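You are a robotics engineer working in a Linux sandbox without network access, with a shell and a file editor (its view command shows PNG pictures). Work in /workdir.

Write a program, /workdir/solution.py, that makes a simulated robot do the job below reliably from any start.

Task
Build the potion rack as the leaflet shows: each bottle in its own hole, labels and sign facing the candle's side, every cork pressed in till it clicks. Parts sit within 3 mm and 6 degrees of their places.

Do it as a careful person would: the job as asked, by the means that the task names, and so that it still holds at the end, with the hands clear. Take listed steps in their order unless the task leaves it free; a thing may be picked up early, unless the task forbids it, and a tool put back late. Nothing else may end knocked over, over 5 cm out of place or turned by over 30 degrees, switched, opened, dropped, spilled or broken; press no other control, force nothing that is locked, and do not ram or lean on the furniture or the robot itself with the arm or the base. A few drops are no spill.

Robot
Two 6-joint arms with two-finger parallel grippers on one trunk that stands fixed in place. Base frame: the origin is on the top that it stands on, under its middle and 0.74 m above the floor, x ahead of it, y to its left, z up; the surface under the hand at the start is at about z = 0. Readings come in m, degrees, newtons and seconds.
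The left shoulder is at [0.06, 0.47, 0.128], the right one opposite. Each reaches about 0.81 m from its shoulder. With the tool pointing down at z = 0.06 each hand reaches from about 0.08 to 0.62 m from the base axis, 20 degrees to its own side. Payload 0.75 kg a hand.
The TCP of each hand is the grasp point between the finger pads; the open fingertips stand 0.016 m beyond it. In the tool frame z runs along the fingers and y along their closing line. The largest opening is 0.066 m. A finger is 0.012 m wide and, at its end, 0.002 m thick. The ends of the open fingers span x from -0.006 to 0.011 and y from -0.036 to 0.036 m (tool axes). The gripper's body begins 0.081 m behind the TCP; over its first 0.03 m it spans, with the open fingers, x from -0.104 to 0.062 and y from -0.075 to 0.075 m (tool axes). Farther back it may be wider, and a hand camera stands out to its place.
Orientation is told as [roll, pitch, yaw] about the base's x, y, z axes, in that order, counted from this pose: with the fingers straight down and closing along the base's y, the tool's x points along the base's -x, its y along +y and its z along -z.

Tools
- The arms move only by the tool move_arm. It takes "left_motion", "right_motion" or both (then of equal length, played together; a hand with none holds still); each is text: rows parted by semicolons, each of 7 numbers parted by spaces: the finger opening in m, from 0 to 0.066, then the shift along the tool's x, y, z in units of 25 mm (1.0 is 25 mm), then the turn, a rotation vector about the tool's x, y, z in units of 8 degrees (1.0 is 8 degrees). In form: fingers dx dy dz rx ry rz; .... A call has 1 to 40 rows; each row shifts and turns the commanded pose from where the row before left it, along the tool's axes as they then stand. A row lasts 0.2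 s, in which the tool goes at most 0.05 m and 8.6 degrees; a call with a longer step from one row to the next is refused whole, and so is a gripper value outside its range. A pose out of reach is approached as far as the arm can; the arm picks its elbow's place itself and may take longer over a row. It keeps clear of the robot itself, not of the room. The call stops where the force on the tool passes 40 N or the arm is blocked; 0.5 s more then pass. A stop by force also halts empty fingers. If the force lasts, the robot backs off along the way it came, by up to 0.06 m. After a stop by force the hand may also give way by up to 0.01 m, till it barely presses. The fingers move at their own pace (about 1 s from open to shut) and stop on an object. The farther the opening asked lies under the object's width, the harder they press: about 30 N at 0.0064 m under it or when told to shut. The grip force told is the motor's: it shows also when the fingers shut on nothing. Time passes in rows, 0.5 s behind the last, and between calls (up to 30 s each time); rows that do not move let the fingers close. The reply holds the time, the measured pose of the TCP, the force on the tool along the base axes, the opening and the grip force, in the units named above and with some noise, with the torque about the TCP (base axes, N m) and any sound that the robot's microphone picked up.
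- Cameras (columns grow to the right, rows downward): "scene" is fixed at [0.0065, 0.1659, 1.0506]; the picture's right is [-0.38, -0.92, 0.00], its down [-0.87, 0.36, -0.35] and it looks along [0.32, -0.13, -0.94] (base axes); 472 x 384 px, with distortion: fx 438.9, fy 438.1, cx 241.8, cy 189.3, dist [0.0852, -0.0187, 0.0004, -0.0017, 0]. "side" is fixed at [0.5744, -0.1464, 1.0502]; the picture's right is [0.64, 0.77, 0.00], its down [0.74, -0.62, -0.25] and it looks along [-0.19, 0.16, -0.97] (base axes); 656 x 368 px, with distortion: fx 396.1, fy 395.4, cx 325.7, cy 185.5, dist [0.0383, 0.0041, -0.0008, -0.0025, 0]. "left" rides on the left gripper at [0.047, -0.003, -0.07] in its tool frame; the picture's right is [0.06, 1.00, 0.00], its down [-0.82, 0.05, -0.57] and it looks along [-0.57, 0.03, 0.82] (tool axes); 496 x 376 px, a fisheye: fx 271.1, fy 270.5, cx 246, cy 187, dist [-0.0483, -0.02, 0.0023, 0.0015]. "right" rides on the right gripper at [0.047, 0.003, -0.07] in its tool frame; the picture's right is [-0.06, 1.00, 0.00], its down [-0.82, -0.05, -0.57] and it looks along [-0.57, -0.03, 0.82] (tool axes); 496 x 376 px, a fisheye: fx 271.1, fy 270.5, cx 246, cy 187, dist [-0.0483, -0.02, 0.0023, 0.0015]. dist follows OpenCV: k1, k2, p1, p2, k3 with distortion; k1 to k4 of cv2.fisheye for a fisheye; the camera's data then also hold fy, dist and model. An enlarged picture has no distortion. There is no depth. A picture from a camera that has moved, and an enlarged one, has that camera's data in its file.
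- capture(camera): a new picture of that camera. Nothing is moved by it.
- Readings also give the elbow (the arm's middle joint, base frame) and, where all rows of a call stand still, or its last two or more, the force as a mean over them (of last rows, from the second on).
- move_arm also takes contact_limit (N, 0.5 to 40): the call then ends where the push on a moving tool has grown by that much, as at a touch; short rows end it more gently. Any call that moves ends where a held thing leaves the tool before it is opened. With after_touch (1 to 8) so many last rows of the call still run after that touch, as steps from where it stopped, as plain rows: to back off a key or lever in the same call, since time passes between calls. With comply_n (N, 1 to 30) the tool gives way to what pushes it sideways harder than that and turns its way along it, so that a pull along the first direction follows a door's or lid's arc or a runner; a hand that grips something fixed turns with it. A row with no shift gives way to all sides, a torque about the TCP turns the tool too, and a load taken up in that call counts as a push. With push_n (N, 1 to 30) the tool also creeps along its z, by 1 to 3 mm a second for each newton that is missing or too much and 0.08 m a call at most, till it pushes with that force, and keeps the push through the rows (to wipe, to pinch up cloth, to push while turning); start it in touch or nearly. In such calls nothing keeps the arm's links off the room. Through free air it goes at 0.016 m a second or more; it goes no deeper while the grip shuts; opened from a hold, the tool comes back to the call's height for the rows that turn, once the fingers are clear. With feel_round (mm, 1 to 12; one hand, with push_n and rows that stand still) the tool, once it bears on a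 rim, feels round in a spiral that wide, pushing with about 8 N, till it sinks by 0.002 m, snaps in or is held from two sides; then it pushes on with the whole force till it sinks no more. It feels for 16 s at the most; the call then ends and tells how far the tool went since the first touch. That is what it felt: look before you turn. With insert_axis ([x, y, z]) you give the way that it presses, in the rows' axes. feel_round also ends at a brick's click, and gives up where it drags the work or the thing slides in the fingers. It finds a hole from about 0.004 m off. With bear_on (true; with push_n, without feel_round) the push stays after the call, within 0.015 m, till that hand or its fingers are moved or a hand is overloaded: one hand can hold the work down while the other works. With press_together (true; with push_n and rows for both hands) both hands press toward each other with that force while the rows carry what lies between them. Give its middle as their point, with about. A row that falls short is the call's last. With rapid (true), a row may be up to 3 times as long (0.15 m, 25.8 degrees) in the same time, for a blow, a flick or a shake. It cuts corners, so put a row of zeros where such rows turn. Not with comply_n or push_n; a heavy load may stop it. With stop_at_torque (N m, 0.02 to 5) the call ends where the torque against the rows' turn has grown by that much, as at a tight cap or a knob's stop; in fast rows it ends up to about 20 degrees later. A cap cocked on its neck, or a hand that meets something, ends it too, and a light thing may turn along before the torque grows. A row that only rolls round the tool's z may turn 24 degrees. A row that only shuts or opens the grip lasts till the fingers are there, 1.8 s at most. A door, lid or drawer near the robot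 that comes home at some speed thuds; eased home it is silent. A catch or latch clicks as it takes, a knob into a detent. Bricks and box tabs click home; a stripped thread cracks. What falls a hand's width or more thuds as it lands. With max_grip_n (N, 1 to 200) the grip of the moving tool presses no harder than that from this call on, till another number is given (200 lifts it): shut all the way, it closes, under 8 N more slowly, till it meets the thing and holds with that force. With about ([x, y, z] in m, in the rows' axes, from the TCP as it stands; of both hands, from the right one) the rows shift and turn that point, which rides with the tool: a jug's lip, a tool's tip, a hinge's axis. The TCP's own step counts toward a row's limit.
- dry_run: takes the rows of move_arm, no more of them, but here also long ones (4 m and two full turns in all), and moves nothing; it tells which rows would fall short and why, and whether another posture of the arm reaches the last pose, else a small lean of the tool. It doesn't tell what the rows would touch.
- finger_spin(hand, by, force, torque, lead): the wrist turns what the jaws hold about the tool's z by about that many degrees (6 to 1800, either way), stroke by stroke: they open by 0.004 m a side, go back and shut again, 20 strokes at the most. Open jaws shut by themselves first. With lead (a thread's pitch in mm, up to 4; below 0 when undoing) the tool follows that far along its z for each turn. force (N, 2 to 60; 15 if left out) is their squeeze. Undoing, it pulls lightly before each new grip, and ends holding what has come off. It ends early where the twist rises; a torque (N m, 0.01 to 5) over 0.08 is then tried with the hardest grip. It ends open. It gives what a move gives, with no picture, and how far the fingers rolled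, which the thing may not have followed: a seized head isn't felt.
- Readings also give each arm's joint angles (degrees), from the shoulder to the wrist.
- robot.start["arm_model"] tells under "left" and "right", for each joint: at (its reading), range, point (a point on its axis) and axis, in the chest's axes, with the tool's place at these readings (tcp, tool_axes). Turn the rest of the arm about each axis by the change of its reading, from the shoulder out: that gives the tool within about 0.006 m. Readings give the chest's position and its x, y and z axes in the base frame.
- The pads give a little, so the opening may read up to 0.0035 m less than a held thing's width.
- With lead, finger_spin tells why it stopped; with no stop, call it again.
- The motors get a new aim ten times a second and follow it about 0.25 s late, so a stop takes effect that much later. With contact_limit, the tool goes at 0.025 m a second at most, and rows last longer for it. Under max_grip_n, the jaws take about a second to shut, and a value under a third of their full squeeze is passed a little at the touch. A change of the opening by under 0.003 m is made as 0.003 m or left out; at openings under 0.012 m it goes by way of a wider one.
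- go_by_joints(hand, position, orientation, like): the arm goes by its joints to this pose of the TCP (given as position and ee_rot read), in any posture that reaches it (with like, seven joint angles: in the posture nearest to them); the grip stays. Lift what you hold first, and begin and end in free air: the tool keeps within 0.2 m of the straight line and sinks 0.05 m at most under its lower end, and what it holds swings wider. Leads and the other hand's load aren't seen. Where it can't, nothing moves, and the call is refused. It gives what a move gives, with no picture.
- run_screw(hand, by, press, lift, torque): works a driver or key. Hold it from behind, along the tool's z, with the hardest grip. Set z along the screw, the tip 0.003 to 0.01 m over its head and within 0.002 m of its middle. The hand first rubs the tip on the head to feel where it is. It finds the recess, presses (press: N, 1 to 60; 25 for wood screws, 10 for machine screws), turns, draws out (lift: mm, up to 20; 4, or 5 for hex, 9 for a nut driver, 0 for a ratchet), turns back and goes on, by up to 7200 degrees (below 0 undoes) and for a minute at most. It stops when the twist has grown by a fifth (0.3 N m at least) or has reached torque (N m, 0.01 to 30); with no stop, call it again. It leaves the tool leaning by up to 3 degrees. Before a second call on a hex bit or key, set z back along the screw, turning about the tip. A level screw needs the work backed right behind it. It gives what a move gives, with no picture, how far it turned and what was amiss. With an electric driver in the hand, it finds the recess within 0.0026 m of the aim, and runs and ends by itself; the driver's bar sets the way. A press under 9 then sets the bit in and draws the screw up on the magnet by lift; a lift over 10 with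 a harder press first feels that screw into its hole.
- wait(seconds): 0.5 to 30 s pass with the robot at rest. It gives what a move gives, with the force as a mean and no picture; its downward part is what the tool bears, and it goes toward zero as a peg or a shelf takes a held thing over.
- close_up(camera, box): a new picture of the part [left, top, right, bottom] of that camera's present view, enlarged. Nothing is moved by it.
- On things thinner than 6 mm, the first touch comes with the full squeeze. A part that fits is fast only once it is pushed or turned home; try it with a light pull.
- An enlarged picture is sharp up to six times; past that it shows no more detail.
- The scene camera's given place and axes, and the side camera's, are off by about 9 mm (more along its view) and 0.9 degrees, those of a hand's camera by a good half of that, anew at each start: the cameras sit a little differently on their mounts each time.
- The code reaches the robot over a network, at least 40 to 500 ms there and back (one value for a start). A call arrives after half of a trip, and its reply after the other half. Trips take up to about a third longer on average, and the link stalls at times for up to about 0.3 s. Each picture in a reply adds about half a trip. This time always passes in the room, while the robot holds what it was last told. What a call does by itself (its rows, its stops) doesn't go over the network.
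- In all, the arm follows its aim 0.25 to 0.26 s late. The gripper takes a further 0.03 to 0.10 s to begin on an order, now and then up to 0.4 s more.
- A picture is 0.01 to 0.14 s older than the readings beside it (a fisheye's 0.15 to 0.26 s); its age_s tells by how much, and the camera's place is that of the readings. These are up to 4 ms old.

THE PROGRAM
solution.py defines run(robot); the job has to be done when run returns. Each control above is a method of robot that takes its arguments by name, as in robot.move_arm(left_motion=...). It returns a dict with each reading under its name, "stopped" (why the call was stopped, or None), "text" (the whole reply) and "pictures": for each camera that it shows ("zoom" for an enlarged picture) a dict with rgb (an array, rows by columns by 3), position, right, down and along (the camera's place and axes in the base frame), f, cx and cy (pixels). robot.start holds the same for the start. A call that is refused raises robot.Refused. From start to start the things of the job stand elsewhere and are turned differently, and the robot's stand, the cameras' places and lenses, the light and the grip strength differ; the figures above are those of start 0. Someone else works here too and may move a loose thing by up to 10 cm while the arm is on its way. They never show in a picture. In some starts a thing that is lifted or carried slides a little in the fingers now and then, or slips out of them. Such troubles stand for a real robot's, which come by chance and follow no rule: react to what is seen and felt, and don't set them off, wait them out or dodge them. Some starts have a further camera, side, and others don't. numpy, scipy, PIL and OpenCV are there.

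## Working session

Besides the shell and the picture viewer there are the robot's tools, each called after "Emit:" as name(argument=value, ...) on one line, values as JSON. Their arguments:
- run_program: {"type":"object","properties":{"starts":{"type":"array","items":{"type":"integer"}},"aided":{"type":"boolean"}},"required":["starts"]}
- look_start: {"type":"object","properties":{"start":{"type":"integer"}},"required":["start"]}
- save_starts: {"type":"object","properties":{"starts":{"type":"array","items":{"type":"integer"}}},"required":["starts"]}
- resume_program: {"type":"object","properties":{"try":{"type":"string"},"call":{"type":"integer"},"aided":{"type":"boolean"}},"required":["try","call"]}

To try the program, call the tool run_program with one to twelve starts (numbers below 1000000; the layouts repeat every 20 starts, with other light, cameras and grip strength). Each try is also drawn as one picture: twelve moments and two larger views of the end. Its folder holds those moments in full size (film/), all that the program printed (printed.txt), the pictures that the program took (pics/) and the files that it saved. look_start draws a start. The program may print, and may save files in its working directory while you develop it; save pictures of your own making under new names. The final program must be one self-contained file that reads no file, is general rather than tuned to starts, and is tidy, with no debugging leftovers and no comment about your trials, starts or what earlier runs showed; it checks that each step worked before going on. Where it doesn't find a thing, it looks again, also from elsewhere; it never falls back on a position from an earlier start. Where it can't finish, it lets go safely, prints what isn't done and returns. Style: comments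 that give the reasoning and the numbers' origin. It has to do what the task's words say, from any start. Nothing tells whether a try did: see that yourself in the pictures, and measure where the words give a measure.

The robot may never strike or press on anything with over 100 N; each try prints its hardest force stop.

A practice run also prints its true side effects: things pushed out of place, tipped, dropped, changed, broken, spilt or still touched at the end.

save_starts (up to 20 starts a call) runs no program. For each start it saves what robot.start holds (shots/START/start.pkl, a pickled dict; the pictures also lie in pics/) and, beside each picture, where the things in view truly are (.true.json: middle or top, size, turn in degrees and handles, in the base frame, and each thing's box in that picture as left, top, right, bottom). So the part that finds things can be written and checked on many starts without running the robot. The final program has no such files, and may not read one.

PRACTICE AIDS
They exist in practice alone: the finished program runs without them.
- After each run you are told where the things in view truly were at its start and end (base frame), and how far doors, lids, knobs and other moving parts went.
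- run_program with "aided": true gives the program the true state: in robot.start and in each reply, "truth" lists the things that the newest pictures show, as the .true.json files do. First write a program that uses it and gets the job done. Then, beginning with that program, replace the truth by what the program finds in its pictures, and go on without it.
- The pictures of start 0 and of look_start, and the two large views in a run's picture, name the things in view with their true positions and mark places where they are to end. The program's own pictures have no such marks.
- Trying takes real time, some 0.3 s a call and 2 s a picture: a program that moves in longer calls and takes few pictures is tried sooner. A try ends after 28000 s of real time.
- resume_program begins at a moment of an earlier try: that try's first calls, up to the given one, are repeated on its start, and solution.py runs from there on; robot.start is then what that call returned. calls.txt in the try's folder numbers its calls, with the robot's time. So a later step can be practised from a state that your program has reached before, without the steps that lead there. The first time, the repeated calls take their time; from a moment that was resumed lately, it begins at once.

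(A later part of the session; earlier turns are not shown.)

View /workdir/pics/m.png

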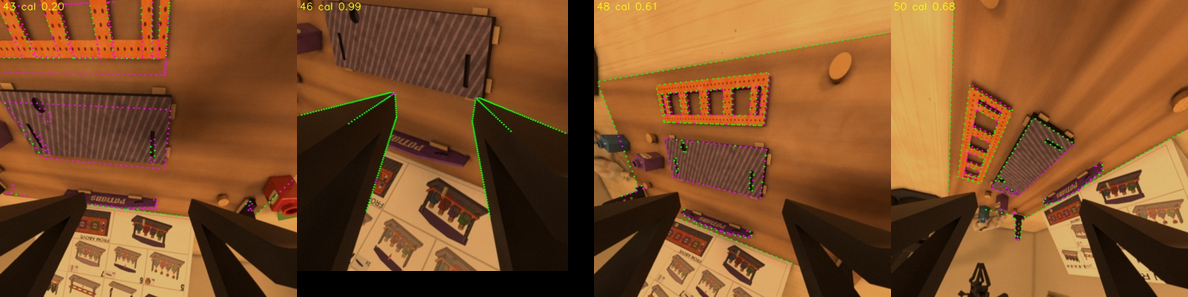

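```bash
cd /workdir && ls -la . src dev && wc -l src/*.py dev/*.py && cat src/10_math.py src/20_shapes.py src/30_parts.py
```

```text
.:
total 176
drwxr-xr-x  8 agent agent  4096 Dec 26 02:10 .
drwxr-xr-x 22 root  root   4096 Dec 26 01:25 ..
-rw-r--r--  1 agent agent   261 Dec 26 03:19 build.py
drwxr-xr-x  2 agent agent  4096 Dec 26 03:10 dev
-rw-r--r--  1 agent agent   761 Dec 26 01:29 mont.py
-rw-r--r--  1 agent agent   411 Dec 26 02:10 ov.py
drwxr-xr-x  2 agent agent  4096 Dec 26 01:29 pics
drwxr-xr-x 50 agent agent  4096 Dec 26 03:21 runs
drwxr-xr-x 22 agent agent  4096 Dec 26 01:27 shots
-rw-r--r--  1 agent agent   408 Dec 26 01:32 show.py
-rw-r--r--  1 agent agent 75710 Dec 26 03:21 solution.py
drwxr-xr-x  2 agent agent  4096 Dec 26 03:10 src
drwxr-xr-x  3 agent agent  4096 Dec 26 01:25 start0
-rw-r--r--  1 agent agent   844 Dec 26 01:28 summ.py
-rw-r--r--  1 agent agent 41622 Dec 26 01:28 summ.txt
-rw-r--r--  1 agent agent   655 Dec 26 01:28 summ2.py

dev:
total 7592
drwxr-xr-x 2 agent agent    4096 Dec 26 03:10 .
drwxr-xr-x 8 agent agent    4096 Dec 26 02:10 ..
-rw-r--r-- 1 agent agent 7640662 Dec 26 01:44 a1.pkl
-rw-r--r-- 1 agent agent     924 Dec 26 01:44 a1.py
-rw-r--r-- 1 agent agent     724 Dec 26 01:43 a2.py
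-rw-r--r-- 1 agent agent    2150 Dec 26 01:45 a3.py
-rw-r--r-- 1 agent agent     349 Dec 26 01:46 a4.py
-rw-r--r-- 1 agent agent     942 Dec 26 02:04 c1.py
-rw-r--r-- 1 agent agent    1240 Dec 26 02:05 c2.py
-rw-r--r-- 1 agent agent    2867 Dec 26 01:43 col.py
-rw-r--r-- 1 agent agent    1536 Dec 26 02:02 e1.py
-rw-r--r-- 1 agent agent    2172 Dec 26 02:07 e2.py
-rw-r--r-- 1 agent agent    1398 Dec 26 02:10 e3.py
-rw-r--r-- 1 agent agent     934 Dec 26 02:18 e4.py
-rw-r--r-- 1 agent agent     547 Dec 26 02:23 e5.py
-rw-r--r-- 1 agent agent     590 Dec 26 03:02 e6.py
-rw-r--r-- 1 agent agent    1103 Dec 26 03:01 e7.py
-rw-r--r-- 1 agent agent     163 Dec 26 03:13 e8.py
-rw-r--r-- 1 agent agent    1659 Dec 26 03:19 e9.py
-rw-r--r-- 1 agent agent     376 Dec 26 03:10 ed.py
-rw-r--r-- 1 agent agent    2862 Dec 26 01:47 f1.py
-rw-r--r-- 1 agent agent    1056 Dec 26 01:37 g1.py
-rw-r--r-- 1 agent agent    1592 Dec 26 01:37 g2.py
-rw-r--r-- 1 agent agent    6381 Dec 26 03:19 hooks.py
-rw-r--r-- 1 agent agent    1664 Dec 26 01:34 kin.py
-rw-r--r-- 1 agent agent    2282 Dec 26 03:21 lib.py
-rw-r--r-- 1 agent agent     967 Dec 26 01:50 m1.py
-rw-r--r-- 1 agent agent     713 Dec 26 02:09 m2.py
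-rw-r--r-- 1 agent agent    1459 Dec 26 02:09 meas.py
-rw-r--r-- 1 agent agent    2479 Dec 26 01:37 rect.py
-rw-r--r-- 1 agent agent     586 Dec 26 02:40 t1.py
-rw-r--r-- 1 agent agent    3088 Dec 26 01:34 x_base.py

src:
total 100
drwxr-xr-x 2 agent agent  4096 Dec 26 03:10 .
drwxr-xr-x 8 agent agent  4096 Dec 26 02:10 ..
-rw-r--r-- 1 agent agent  2952 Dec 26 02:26 10_math.py
-rw-r--r-- 1 agent agent  4799 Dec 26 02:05 20_shapes.py
-rw-r--r-- 1 agent agent  4266 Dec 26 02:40 30_parts.py
-rw-r--r-- 1 agent agent 12445 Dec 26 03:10 40_vision.py
-rw-r--r-- 1 agent agent 13502 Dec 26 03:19 50_arm.py
-rw-r--r-- 1 agent agent  2958 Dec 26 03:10 55_calibrate.py
-rw-r--r-- 1 agent agent  5886 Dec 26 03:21 60_room.py
-rw-r--r-- 1 agent agent  3255 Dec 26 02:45 62_kinds.py
-rw-r--r-- 1 agent agent  2515 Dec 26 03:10 70_bench.py
-rw-r--r-- 1 agent agent  4667 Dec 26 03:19 71_start.py
-rw-r--r-- 1 agent agent  3528 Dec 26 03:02 72_plan.py
-rw-r--r-- 1 agent agent  6866 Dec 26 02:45 75_hands.py
   109 src/10_math.py
   103 src/20_shapes.py
    95 src/30_parts.py
   221 src/40_vision.py
   243 src/50_arm.py
    61 src/55_calibrate.py
   122 src/60_room.py
    57 src/62_kinds.py
    48 src/70_bench.py
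    84 src/71_start.py
    72 src/72_plan.py
   143 src/75_hands.py
    18 dev/a1.py
    13 dev/a2.py
    32 dev/a3.py
     6 dev/a4.py
    15 dev/c1.py
    19 dev/c2.py
    38 dev/col.py
    30 dev/e1.py
    35 dev/e2.py
    16 dev/e3.py
    12 dev/e4.py
     7 dev/e5.py
    12 dev/e6.py
    22 dev/e7.py
     3 dev/e8.py
    24 dev/e9.py
     5 dev/ed.py
    47 dev/f1.py
    19 dev/g1.py
    27 dev/g2.py
    99 dev/hooks.py
    35 dev/kin.py
    43 dev/lib.py
    14 dev/m1.py
    10 dev/m2.py
    18 dev/meas.py
    43 dev/rect.py
     8 dev/t1.py
    54 dev/x_base.py
  2082 total
import collections
import functools
import itertools
import math

import cv2
import numpy as np
from scipy.spatial import ConvexHull
from scipy.spatial.transform import Rotation

MM = 0.001
EX, EY, EZ = np.eye(3)
DOWN = np.diag([-1.0, 1.0, -1.0])       # the tool's axes at roll = pitch = yaw = 0


# ------------------------------------------------------------------ poses (4 x 4 matrices)

def rot(axes, *degrees):
    """Turns about the named axes, each as the turns before have left it."""
    R = np.eye(3)
    for axis, angle in zip(axes, degrees):
        c, s = math.cos(math.radians(angle)), math.sin(math.radians(angle))
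        R = R @ (((1, 0, 0), (0, c, -s), (0, s, c)) if axis == "x" else
                 ((c, 0, s), (0, 1, 0), (-s, 0, c)) if axis == "y" else ((c, -s, 0), (s, c, 0), (0, 0, 1)))
    return R


def turn(vector):
    return cv2.Rodrigues(np.array(vector, float))[0]


def rotvec(R):
    return Rotation.from_matrix(R).as_rotvec()


def unit(v):
    return v / np.maximum(np.linalg.norm(v, axis=-1, keepdims=True), 1e-12)


def pose(R=np.eye(3), p=(0, 0, 0)):
    T = np.eye(4)
    T[:3, :3], T[:3, 3] = R, p
    return T


def shift(x=0.0, y=0.0, z=0.0):
    return pose(p=(x, y, z))


def inv(T):
    return pose(T[:3, :3].T, -T[:3, :3].T @ T[:3, 3])


def apply(T, points):
    return np.asarray(points, float) @ T[:3, :3].T + T[:3, 3]


def nudge(T, d):
    """T turned by d[:3] about its own origin and shifted by d[3:], both in the outer frame's axes."""
    return pose(turn(d[:3]) @ T[:3, :3], T[:3, 3] + d[3:])


def gap(A, B):
    """The d with nudge(B, d) == A."""
    return np.r_[rotvec(A[:3, :3] @ B[:3, :3].T), A[:3, 3] - B[:3, 3]]


def blend(A, B, t):
    return nudge(A, gap(B, A) * t)


def skew(v):
    return np.array([[0, -v[2], v[1]], [v[2], 0, -v[0]], [-v[1], v[0], 0]])


def spread(degrees, mm):
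    """A pose covariance from standard deviations: one or three for the turn, one or three for the shift."""
    return np.diag(np.r_[np.radians(degrees) * np.ones(3), np.multiply(mm, MM) * np.ones(3)] ** 2)


def about(cov, pivot, T):
    """A covariance given at the origin and in the axes of the pose pivot, as that of a thing at T fixed to it."""
    A = np.eye(6)
    A[3:, :3] = -skew(T[:3, 3] - pivot[:3, 3])
    A = A @ np.kron(np.eye(2), pivot[:3, :3])
    return A @ cov @ A.T


def tilt_of(T):
    """Degrees between a pose's z and the vertical."""
    return np.degrees(np.arccos(np.clip(T[2, 2], -1, 1)))


def raised(T, height):
    return shift(z=height) @ T


def degrees_between(A, B):
    return np.degrees(np.linalg.norm(gap(A, B)[:3]))


def distance_between(A, B):
    return np.linalg.norm(A[:3, 3] - B[:3, 3])


def line(A, B, step, degrees):
    """Poses from just after A up to B, no farther apart than that."""
    count = max(1, math.ceil(max(distance_between(A, B) / step, degrees_between(A, B) / degrees)))
    return [blend(A, B, (i + 1) / count) for i in range(count)]

# ------------------------------------------------------------------ shapes

TONES = (None, "red", "green", "blue", "purple", "orange", "slate", "black")


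class Shape:
    """A part as the cameras see it: its edges, each with the normals of its two faces, and convex solids that
    hide what lies behind them. It is built in mm and kept in m."""

    def __init__(self, tone=None):
        self.tone = tone                # the colour expected just inside the edges that are added next
        self.rows, self.solids, self.corners = [], [], []

    def edge(self, a, b, n1, n2, smooth=False):
        """Long edges are kept in pieces, so that those outside a picture can be left out."""
        stops = np.linspace(a, b, 2 + int(np.linalg.norm(np.subtract(b, a)) / 47)) * MM
        self.rows += [np.r_[p, q, n1, n2, smooth, TONES.index(self.tone)] for p, q in zip(stops, stops[1:])]

    def add(self, other, T=np.eye(4)):
        """Take in a finished shape at a pose."""
        E, R = other.edges, T[:3, :3].T
        self.rows += list(np.c_[apply(T, E[:, :3]), apply(T, E[:, 3:6]), E[:, 6:9] @ R, E[:, 9:12] @ R, E[:, 12:]])
        self.solids += [planes @ inv(T) for planes in other.solids]
        self.corners += [apply(T, points) for points in other.corners]
        return self

    def solid(self, points):
        points = np.array(points, float) * MM
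        self.solids.append(np.unique(ConvexHull(points).equations.round(6), axis=0))
        self.corners.append(points)
        return self

    def loft(self, low, high, smooth=False, rims=(True, True)):
        """The wall between two outlines that run anticlockwise seen from the high side (clockwise for a hole)."""
        low, high = np.array(low, float), np.array(high, float)
        low2, high2 = np.roll(low, -1, 0), np.roll(high, -1, 0)
        normals = unit(np.cross(low2 - low + high2 - high, high - low + high2 - low2))
        axis = unit(np.cross(low, low2).sum(0) + np.cross(high, high2).sum(0))
        axis *= np.sign(axis @ (high - low).mean(0))
        for i, n in enumerate(normals):
            self.edge(low[i], high[i], normals[i - 1], n, smooth)
            if rims[0]:
                self.edge(low[i], low2[i], n, -axis)
            if rims[1]:
                self.edge(high[i], high2[i], n, axis)
        return self

    def plate(self, outline, z0, z1, axes=np.eye(3), solid=True, **options):
        """An outline drawn out from z0 to z1; the rows of axes are the directions of its x, y and z."""
        low, high = (np.c_[outline, np.full(len(outline), z)] @ axes for z in (z0, z1))
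        if solid:
            self.solid(np.r_[low, high])
        return self.loft(low, high, **options)

    def face(self, outline, z):
        """The outline of an upward face, whatever lies beyond it."""
        for a, b in zip(outline, np.roll(outline, -1, 0)):
            outward = unit(np.array([b[1] - a[1], a[0] - b[0], 0]))
            self.edge(np.r_[a, z], np.r_[b, z], EZ, unit(0.05 * outward - EZ))
        return self

    def lathe(self, r0, z0, r1, z1, **options):
        low, high = np.c_[circle(r0), np.full(32, z0)], np.c_[circle(r1), np.full(32, z1)]
        return self.solid(np.r_[low[::2], high[::2]]).loft(low, high, smooth=True, **options)

    def done(self):
        self.edges = np.array(self.rows).reshape(-1, 14)
        self.points = np.concatenate(self.corners)
        self.middle = (self.points.min(0) + self.points.max(0)) / 2
        self.radius = np.linalg.norm(self.points - self.middle, axis=1).max()
        return self

    def hides(self, eye, points, margin):
        """Which of the points lie behind a solid grown by margin; eye and points are in the shape's frame."""
        hidden = np.zeros(len(points), bool)
        for planes in self.solids:
            outside = planes[:, :3] @ eye + planes[:, 3] - margin
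            rate = (points - eye) @ planes[:, :3].T
            at = -outside / np.where(np.abs(rate) < 1e-12, 1e-12, rate)
            enter = np.where(rate < 0, at, 0).max(1)
            hidden |= enter < np.where(rate >= 0, at, 1).min(1).clip(max=1)
        return hidden

    def distance(self, points):
        """How far each point lies outside the shape (a little less than that off its corners)."""
        return np.min([(points @ planes[:, :3].T + planes[:, 3]).max(1) for planes in self.solids], axis=0)


def circle(r, x=0.0, y=0.0):
    a = np.arange(32) * np.pi / 16
    return np.c_[x + r * np.cos(a), y + r * np.sin(a)]


def rect(half_x, half_y, x=0.0, y=0.0):
    return np.array([(-1, -1), (1, -1), (1, 1), (-1, 1)]) * (half_x, half_y) + (x, y)


def mirrored(half):
    """An anticlockwise outline from its right half, given from the bottom up."""
    half = np.array(half, float)
    return np.r_[half, half[::-1] * (-1, 1)]


# ------------------------------------------------------------------ the kit (mm, measured in enlarged pictures)
# Every part's frame is that of its place in the finished rack: z up, x away from the candle's side, the origin in
# the middle of the underside. The plinth's and the board's origins lie in their top faces.

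def block(half_x, half_y, z0, z1, x=0.0, y=0.0):
    return np.concatenate([np.c_[rect(half_x, half_y, x, y), [z] * 4] for z in (z0, z1)])


def plinth_shape():
    s = Shape("slate").solid(block(42, 118, -13, 0))
    for outline in (rect(42, 118), rect(18.2, 3.2, 12, 97)[::-1], rect(18.2, 3.2, 12, -97)[::-1],
                    circle(8.3, -29, -62)[::-1]):
        s.face(outline, 0)
    return s.done()


def shelf_shape():
    s = Shape("orange").plate(rect(27, 108), 0, 4, solid=False)
    holes = [(3.4, -97)] + [(15.5, y) for y in (-69, -23, 23, 69)] + [(3.4, 97)]
    for half, y in holes:
        s.plate(rect(15.5, half, 0, y)[::-1], 0, 4, solid=False)
    sides = [-108] + [y + k * half for half, y in holes for k in (-1, 1)] + [108]
    for a, b in zip(sides[::2], sides[1::2]):
        s.solid(block(16, (b - a) / 2, 0, 4, 0, (a + b) / 2))
    for x in (-21.25, 21.25):
        s.solid(block(5.75, 108, 0, 4, x))
    return s.done()


def upright_plate(tone, half, pieces, thickness, axes):
    """A flat part on edge, from the right half of its outline and the stretches of that which span convex pieces."""
    s, half = Shape(tone), np.array(half, float)
    s.plate(mirrored(half), -thickness / 2, thickness / 2, axes, solid=False)
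    for piece in pieces:
        outline = mirrored(half[piece])
        s.solid(np.concatenate([np.c_[outline, [k * thickness / 2] * len(outline)] @ axes for k in (-1, 1)]))
    return s.done()


def end_shape():
    half = [(16.3, 0), (18, 1.7), (18, 9), (27, 9), (27, 27), (15.3, 27), (10.4, 117), (6.4, 123), (2.4, 118),
            (2.4, 107)]
    return upright_plate("black", half, ([0, 1, 2], [3, 4], [5, 6, 7]), 6, np.array([EX, EZ, -EY]))


def sign_shape():
    half = [(91.7, 0), (93.5, 2.5), (93.5, 6), (100.5, 6), (100.5, 2.5), (102.3, 0), (108, 0), (108, 24), (41, 38)]
    return upright_plate("purple", half, ([0, 2], [2, 6, 7, 8]), 4, np.array([EY, EZ, EX]))


def bottle_shape(tone):
    """The 30 mm body has rounded edges, so its outline is that of a slightly smaller box."""
    s = Shape(tone).plate(rect(14.8, 14.8), 0.2, 53).lathe(8.7, 53, 8.7, 63.8, rims=(False, False)).lathe(10, 63.8, 10, 66)
    return s.add(Shape().face(circle(6.4)[::-1], 66).solid(block(1, 1, 1, 2)).done()).done()


def cork_shape():
    return Shape().lathe(6.2, 0.4, 6.2, 8.1, rims=(True, False)).lathe(9.5, 8.1, 9.5, 18.6).done()


def candle_shape():
    s = Shape().lathe(8, 0.2, 8, 43.3)
    return s.lathe(0.8, 43.3, 3.3, 49.3, rims=(False, False)).lathe(3.3, 49.3, 0.4, 60, rims=(False, False)).done()


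def board_shape():
    return Shape().solid(block(165, 330, -8, 0)).face(rect(165, 330), 0).done()


# A finger's sections as (z, x from, x to, y from, y to) in the tool frame, y counted from half the opening.
FINGER = ((-81, -22, 22, 3, 24), (-48, -29, 29, 5, 24), (-20, -15.25, 14.8, 3.6, 18), (16, -2.2, 7.8, 0, 1.7))


def finger_sections(opening):
    return [[np.c_[rect((x1 - x0) / 2, (y1 - y0) / 2, (x0 + x1) / 2, side * ((y0 + y1) / 2 + opening / MM / 2)), [z] * 4]
             for z, x0, x1, y0, y1 in FINGER] for side in (1, -1)]


def fingers_shape(opening):
    s = Shape("black")
    for base, root, middle, tip in finger_sections(opening):
        s.solid(np.r_[base, root, middle]).solid(np.r_[middle, tip]).loft(middle, tip, rims=(False, True))
    return s.done()


PLINTH, SHELF, END, SIGN, BOARD = plinth_shape(), shelf_shape(), end_shape(), sign_shape(), board_shape()
CORK, CANDLE = cork_shape(), candle_shape()
COLOURS = ("green", "purple", "red", "blue")
BOTTLES = {colour: bottle_shape(colour) for colour in COLOURS}
BOARD_TOP, PLINTH_TOP = 8 * MM, 21 * MM
BOARD_RGB = np.array([150.0, 100.0, 60.0])
# Where the kit is laid out on its board, from the middle of the plinth's top.
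BOARD_AT, SHELF_AT, SIGN_AT = shift(0.02, 0, -0.013), shift(-0.098, 0, -0.005), shift(0.135, 0, -0.013)
END_AT = {side: shift(0.125, 0.29 * side, -0.013) for side in (1, -1)}
```

```bash
cd /workdir && cat src/40_vision.py
```

```text
# ------------------------------------------------------------------ fitting shapes to pictures

OPPONENT = np.array([[1 / 3, 1 / 3, 1 / 3], [1, -1, 0], [0.5, 0.5, -1]], np.float32)


def ramp(x, zero, one):
    return np.clip((x - zero) / (one - zero), 0, 1)


def tone_map(rgb, name):
    """Colours are told by u = log(red / green) and v = log(blue / green), which shading leaves alone. With the
    board balanced to BOARD_RGB, wood of any shade lies near u + 0.3 v = 0.2, v < -0.25."""
    log = np.log(rgb + 4)
    u, v, light = log[..., 0] - log[..., 1], log[..., 2] - log[..., 1], rgb.mean(-1)
    return {
        "red": lambda: ramp(u + 0.5 * v, 0.36, 0.52) * ramp(v, 0.1, -0.05) * ramp(u, 0.55, 0.7),
        "green": lambda: ramp(u + 0.3 * v, 0.0, -0.14) * ramp(v, -0.2, -0.35),
        "blue": lambda: ramp(v - u, -0.2, 0.0) * ramp(u, 0.2, 0.1) * ramp(light, 25, 35),
        "purple": lambda: ramp(v + 0.5 * u, 0.16, 0.32) * ramp(v, -0.15, -0.03) * ramp(u, 0.25, 0.35),
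        "orange": lambda: ramp(u + 0.3 * v, 0.29, 0.38) * ramp(v, -0.4, -0.55) * ramp(u + 0.5 * v, 0.6, 0.45),
        "slate": lambda: ramp(v, -0.3, -0.15) * ramp(light, 18, 32) * ramp(np.abs(u - 0.28), 0.25, 0.15),
        "black": lambda: ramp(rgb[..., 0], 90, 55),
    }[name]().astype(np.float32)


class View:
    """An enlarged (so undistorted) picture, and the pose of its camera in the frame that the fits are made in."""

    def __init__(self, picture, T, white=(1, 1, 1), scale=1.0):
        self.picture, self.white, self.scale = picture, white, scale
        rgb = cv2.resize(picture["rgb"].astype(np.float32), None, fx=scale, fy=scale, interpolation=cv2.INTER_AREA)
        self.f, self.centre = picture["f"] * scale, np.array([picture["cx"], picture["cy"]]) * scale - 0.5
        self.rgb = rgb / np.float32(white)
        self.size = np.array(self.rgb.shape[1::-1])
        self.colour = cv2.GaussianBlur(self.rgb, (0, 0), 0.6) @ OPPONENT.T
        self.T, self.tones = T, {}

    def project(self, points):
        local = apply(inv(self.T), points)
        return local[..., :2] / np.maximum(local[..., 2:], 1e-3) * self.f + self.centre

    def depth(self, point):
        return (point - self.T[:3, 3]) @ self.T[:3, 2]

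    def ray(self, pixel):
        pixel = np.asarray(pixel, float)
        return np.concatenate([(pixel - self.centre) / self.f, np.ones(pixel.shape[:-1] + (1,))], -1) @ self.T[:3, :3].T

    def at_height(self, pixel, z):
        ray = self.ray(pixel)
        return self.T[:3, 3] + ray * (z - self.T[2, 3]) / ray[..., 2:]

    def inside(self, pixels, border=0):
        return np.all((pixels >= border) & (pixels <= self.size - 1 - border), axis=-1)

    def tone(self, name):
        """How well each pixel has that colour, from 0 to 1."""
        if name not in self.tones:
            self.tones[name] = tone_map(cv2.GaussianBlur(self.rgb, (0, 0), 1.0), name)
        return self.tones[name]


def sample(image, pixels):
    pixels = np.asarray(pixels, np.float32)
    flat = pixels.reshape(len(pixels), -1, 2)
    values = cv2.remap(image, flat[..., 0], flat[..., 1], cv2.INTER_LINEAR, borderMode=cv2.BORDER_REPLICATE)
    return values.reshape(pixels.shape[:-1] + image.shape[2:])


def unseen(view, points, others, margin=1.5 * MM):
    """Which points lie behind one of the others, a list of (shape, pose)."""
    hidden = np.zeros(len(points), bool)
    eye, rays = view.T[:3, 3], unit(points - view.T[:3, 3])
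    for shape, T in others:
        to_middle = apply(T, shape.middle) - eye
        near = np.linalg.norm(np.cross(rays, to_middle), axis=1) < shape.radius + 2 * margin
        if near.any():
            hidden[near] |= shape.hides(apply(inv(T), eye), apply(inv(T), points[near]), margin)
    return hidden


class Outline:
    """Points along those edges of a shape that a view shows."""

    def __init__(self, view, shape, T, others=(), count=260):
        E = shape.edges
        eye = apply(inv(T), view.T[:3, 3])
        front1, front2 = (np.sum((eye - E[:, :3]) * E[:, k:k + 3], 1) > 0 for k in (6, 9))
        a, b = view.project(apply(T, E[:, :3])), view.project(apply(T, E[:, 3:6]))
        ahead = np.minimum(view.depth(apply(T, E[:, :3])), view.depth(apply(T, E[:, 3:6]))) > 0.01
        framed = np.all((np.maximum(a, b) > 0) & (np.minimum(a, b) < view.size), axis=1)
        shown = ahead & framed & ((front1 != front2) | (front1 & (E[:, 12] == 0)))
        length = np.where(shown, np.linalg.norm(b - a, axis=1), 0)
        ends = np.cumsum(length)
        along = np.arange(2.0, ends[-1], np.clip(ends[-1] / count, 3.0, 9.0))
        i = np.searchsorted(ends, along)
        t = 1 - (ends[i] - along) / length[i]
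        local = E[i, :3] + t[:, None] * (E[i, 3:6] - E[i, :3])
        lifted = local + 0.3 * MM * unit(E[i, 6:9] + E[i, 9:12])
        pixels = view.project(apply(T, local))
        keep = view.inside(pixels, 3) & ~shape.hides(eye, lifted, -0.05 * MM)
        keep[keep] = ~unseen(view, apply(T, lifted[keep]), others)
        alike = [other for other in others if shape.tone and other[0].tone == shape.tone]    # no edge shows against these
        keep[keep] = ~unseen(view, apply(T, eye + 9 * (local[keep] - eye)), alike)
        i, self.local, self.pixels = i[keep], local[keep], pixels[keep]
        normal = unit(b - a)[i][:, ::-1] * (1, -1)
        outward = view.project(apply(T, lifted[keep])) - self.pixels
        self.normal = normal * np.where(np.sum(normal * outward, 1) < 0, -1, 1)[:, None]
        self.rim = (front1 != front2)[i]                       # on the silhouette, as against a crease
        self.brink = np.sum(E[i, 6:9] * E[i, 9:12], 1) < -0.99  # of a face, with its own shaded wall perhaps beyond
        self.tones = E[i, 13].astype(int)
        self.view, self.shape, self.index, self.t = view, shape, i, t[keep]

    def __len__(self):
        return len(self.local)

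    def slopes(self, T):
        """How far each point moves along its normal, in pixels, for a nudge of the pose."""
        points = apply(T, self.local)
        local = apply(inv(self.view.T), points)
        z = local[:, 2:]
        across = np.c_[self.normal, -np.sum(self.normal * local[:, :2], 1, keepdims=True) / z] * self.view.f / z
        across = across @ self.view.T[:3, :3].T
        return np.c_[np.cross(points - T[:3, 3], across), across]

    def evidence(self, reach):
        """For each point and each whole-pixel offset along its normal, how much it looks like that edge (0 to 1),
        and the offset refined to a part of a pixel. Averaging along the edge mutes stripes and dots."""
        steps = np.arange(-reach - 2, reach + 3)
        line = self.pixels[:, None] + steps[:, None] * self.normal[:, None]
        tangent = self.normal[:, None, ::-1] * (1, -1)
        profile = sum(sample(self.view.colour, line + k * tangent) for k in (-2.5, -1.2, 0, 1.2, 2.5)) / 5
        step = np.linalg.norm(profile[:, 2:] - profile[:, :-2], axis=2)
        before, peak, after = step[:, :-2], step[:, 1:-1], step[:, 2:]
        contrast = peak / (profile[:, 2:-2, 0] + 25)
        score = contrast ** 2 / (contrast ** 2 + 0.06 ** 2) * (peak >= before) * (peak > after)
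        darker = ramp(profile[:, 4:, 0] / (profile[:, :-4, 0] + 1), 0.8, 0.6)
        for tone in set(self.tones) - {0}:
            own = self.tones == tone
            inner, outer = (sample(self.view.tone(TONES[tone]), line[own, 2:-2] + k * self.normal[own, None])
                            for k in (-2.5, 2.5))
            ends = np.maximum(1 - 0.85 * outer, darker[own] * self.brink[own, None])
            if TONES[tone] == "black":          # shade looks black too, but less so
                ends = 0.4 + 0.6 * ramp((profile[own, 4:, 0] + 3) / (profile[own, :-4, 0] + 3), 1.05, 1.3)
                ends *= 1 - 0.35 * outer
            score[own] *= np.where(self.rim[own, None], inner * ends, 0.5 * np.minimum(inner, outer))
        fine = 0.5 * (after - before) / np.maximum(2 * peak - before - after, 1e-6)
        return score * self.view.inside(line[:, 2:-2], 1), steps[2:-2] + fine.clip(-0.5, 0.5)

    def slide(self, reach):
        """The shift in the picture, within reach pixels, at which the edges are best met, and how well."""
        score = self.evidence(int(reach * 1.42) + 2)[0].astype(np.float32)
        score = cv2.GaussianBlur(cv2.dilate(score, np.ones((1, 3))), (7, 1), 1.2)
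        grid = np.arange(-reach, reach + 1, 1 + reach // 30)
        shifts = np.stack(np.meshgrid(grid, grid), -1).reshape(-1, 2)
        columns = np.rint(self.normal @ shifts.T).astype(int) + score.shape[1] // 2
        total = np.take_along_axis(score, columns, 1).mean(0) * (1 - 0.1 * np.sum(shifts ** 2, 1) / reach ** 2)
        return shifts[total.argmax()], total.max()


class Fit:
    """A shape's pose from the edges in some views. info is what the pictures alone tell about it (an inverse
    covariance), support the share of the silhouette that was found where the pose puts it, and score the same
    weighed by how clearly and how closely."""

    def __init__(self, shape, guess, cov, views, others=(), start=None, widest=5.0):
        self.T, self.info, self.pull = (guess if start is None else start), np.zeros((6, 6)), np.zeros(6)
        self.support, self.score, self.count, self.cov = 0.0, 0.0, 0, cov
        prior = np.linalg.inv(cov)
        for width in np.geomspace(widest, 1, 1 + round(2.5 * math.log(widest))):
            self.outlines = [o for o in (Outline(v, shape, self.T, others) for v in views) if len(o) >= 8]
            if not self.outlines:
                self.support = self.score = 0.0
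                return
            J, offset, weight = (np.concatenate(x) for x in zip(*(self.match(o, width) for o in self.outlines)))
            off, d = gap(self.T, guess), np.zeros(6)
            for _ in range(4):
                # Neighbouring points err together, so each counts as if it were good to 1.5 pixels only.
                w = weight / (1 + ((offset - J @ d) / (0.6 * width)) ** 2) / 1.5 ** 2
                self.info = J.T @ (J * w[:, None])
                d = np.linalg.solve(self.info + prior, J.T @ (w * offset) - prior @ off)
            self.T, left = nudge(self.T, d), offset - J @ d
            self.pull, self.cov = J.T @ (w * left), np.linalg.inv(self.info + prior)
            rim = np.concatenate([o.rim for o in self.outlines])
            self.found = (weight > 0.2) & (np.abs(left) < 1.5)
            self.count, self.support = int(self.found.sum()), self.found[rim].sum() / max(rim.sum(), 12)
            self.score = np.sum((np.sqrt(weight) * np.exp(-left ** 2 / 3))[rim]) / max(rim.sum(), 12)

    def match(self, outline, width):
        score, offset = outline.evidence(int(2.5 * width) + 1)
        best = np.argmax(score * np.exp(-0.5 * (offset / (1.5 * width)) ** 2), 1)
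        rows = np.arange(len(best))
        return outline.slopes(self.T), offset[rows, best], score[rows, best]


def locate(shape, guess, cov, views, others=(), starts=None, keep=3):
    """Fit a shape whose pose is known only roughly: first slide each starting pose over the first picture and
    along the line of sight, as far as cov allows, then refine the most promising ones."""
    view, slid = views[0], []
    for T in starts or [guess]:
        outline = Outline(view, shape, T, others, 160)
        if len(outline) < 8:
            continue
        J, middle = outline.slopes(T), apply(T, outline.local.mean(0))
        reach = int(np.clip(2.5 * np.sqrt(np.percentile(np.sum(J[:, 3:] @ cov[3:, 3:] * J[:, 3:], 1), 80)), 6, 110))
        ray = unit(middle - view.T[:3, 3])
        deep = 2 * math.sqrt(ray @ cov[3:, 3:] @ ray)
        steps = min(3, int(deep * np.percentile(np.abs(J[:, 3:] @ ray), 80) / 4))      # of about 4 pixels
        for k in range(-steps, steps + 1):
            moved = shift(*ray * deep * k / (steps + 0.3)) @ T
            pixels, score = (Outline(view, shape, moved, others, 160) or outline).slide(reach)
            slid.append((score, shift(*view.T[:3, :2] @ pixels * view.depth(middle) / view.f) @ moved, T))
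    slid.sort(key=lambda s: -s[0])
    best = None
    for start, T, widest in [(start, T, 4) for _, start, T in slid[:keep]] + [(guess, guess, 5), (guess, guess, 16)]:
        fit = Fit(shape, T, cov, views, others, start, widest)
        best = fit if best is None or fit.score > best.score else best
        if best.support > 0.95:
            break
    return best
```

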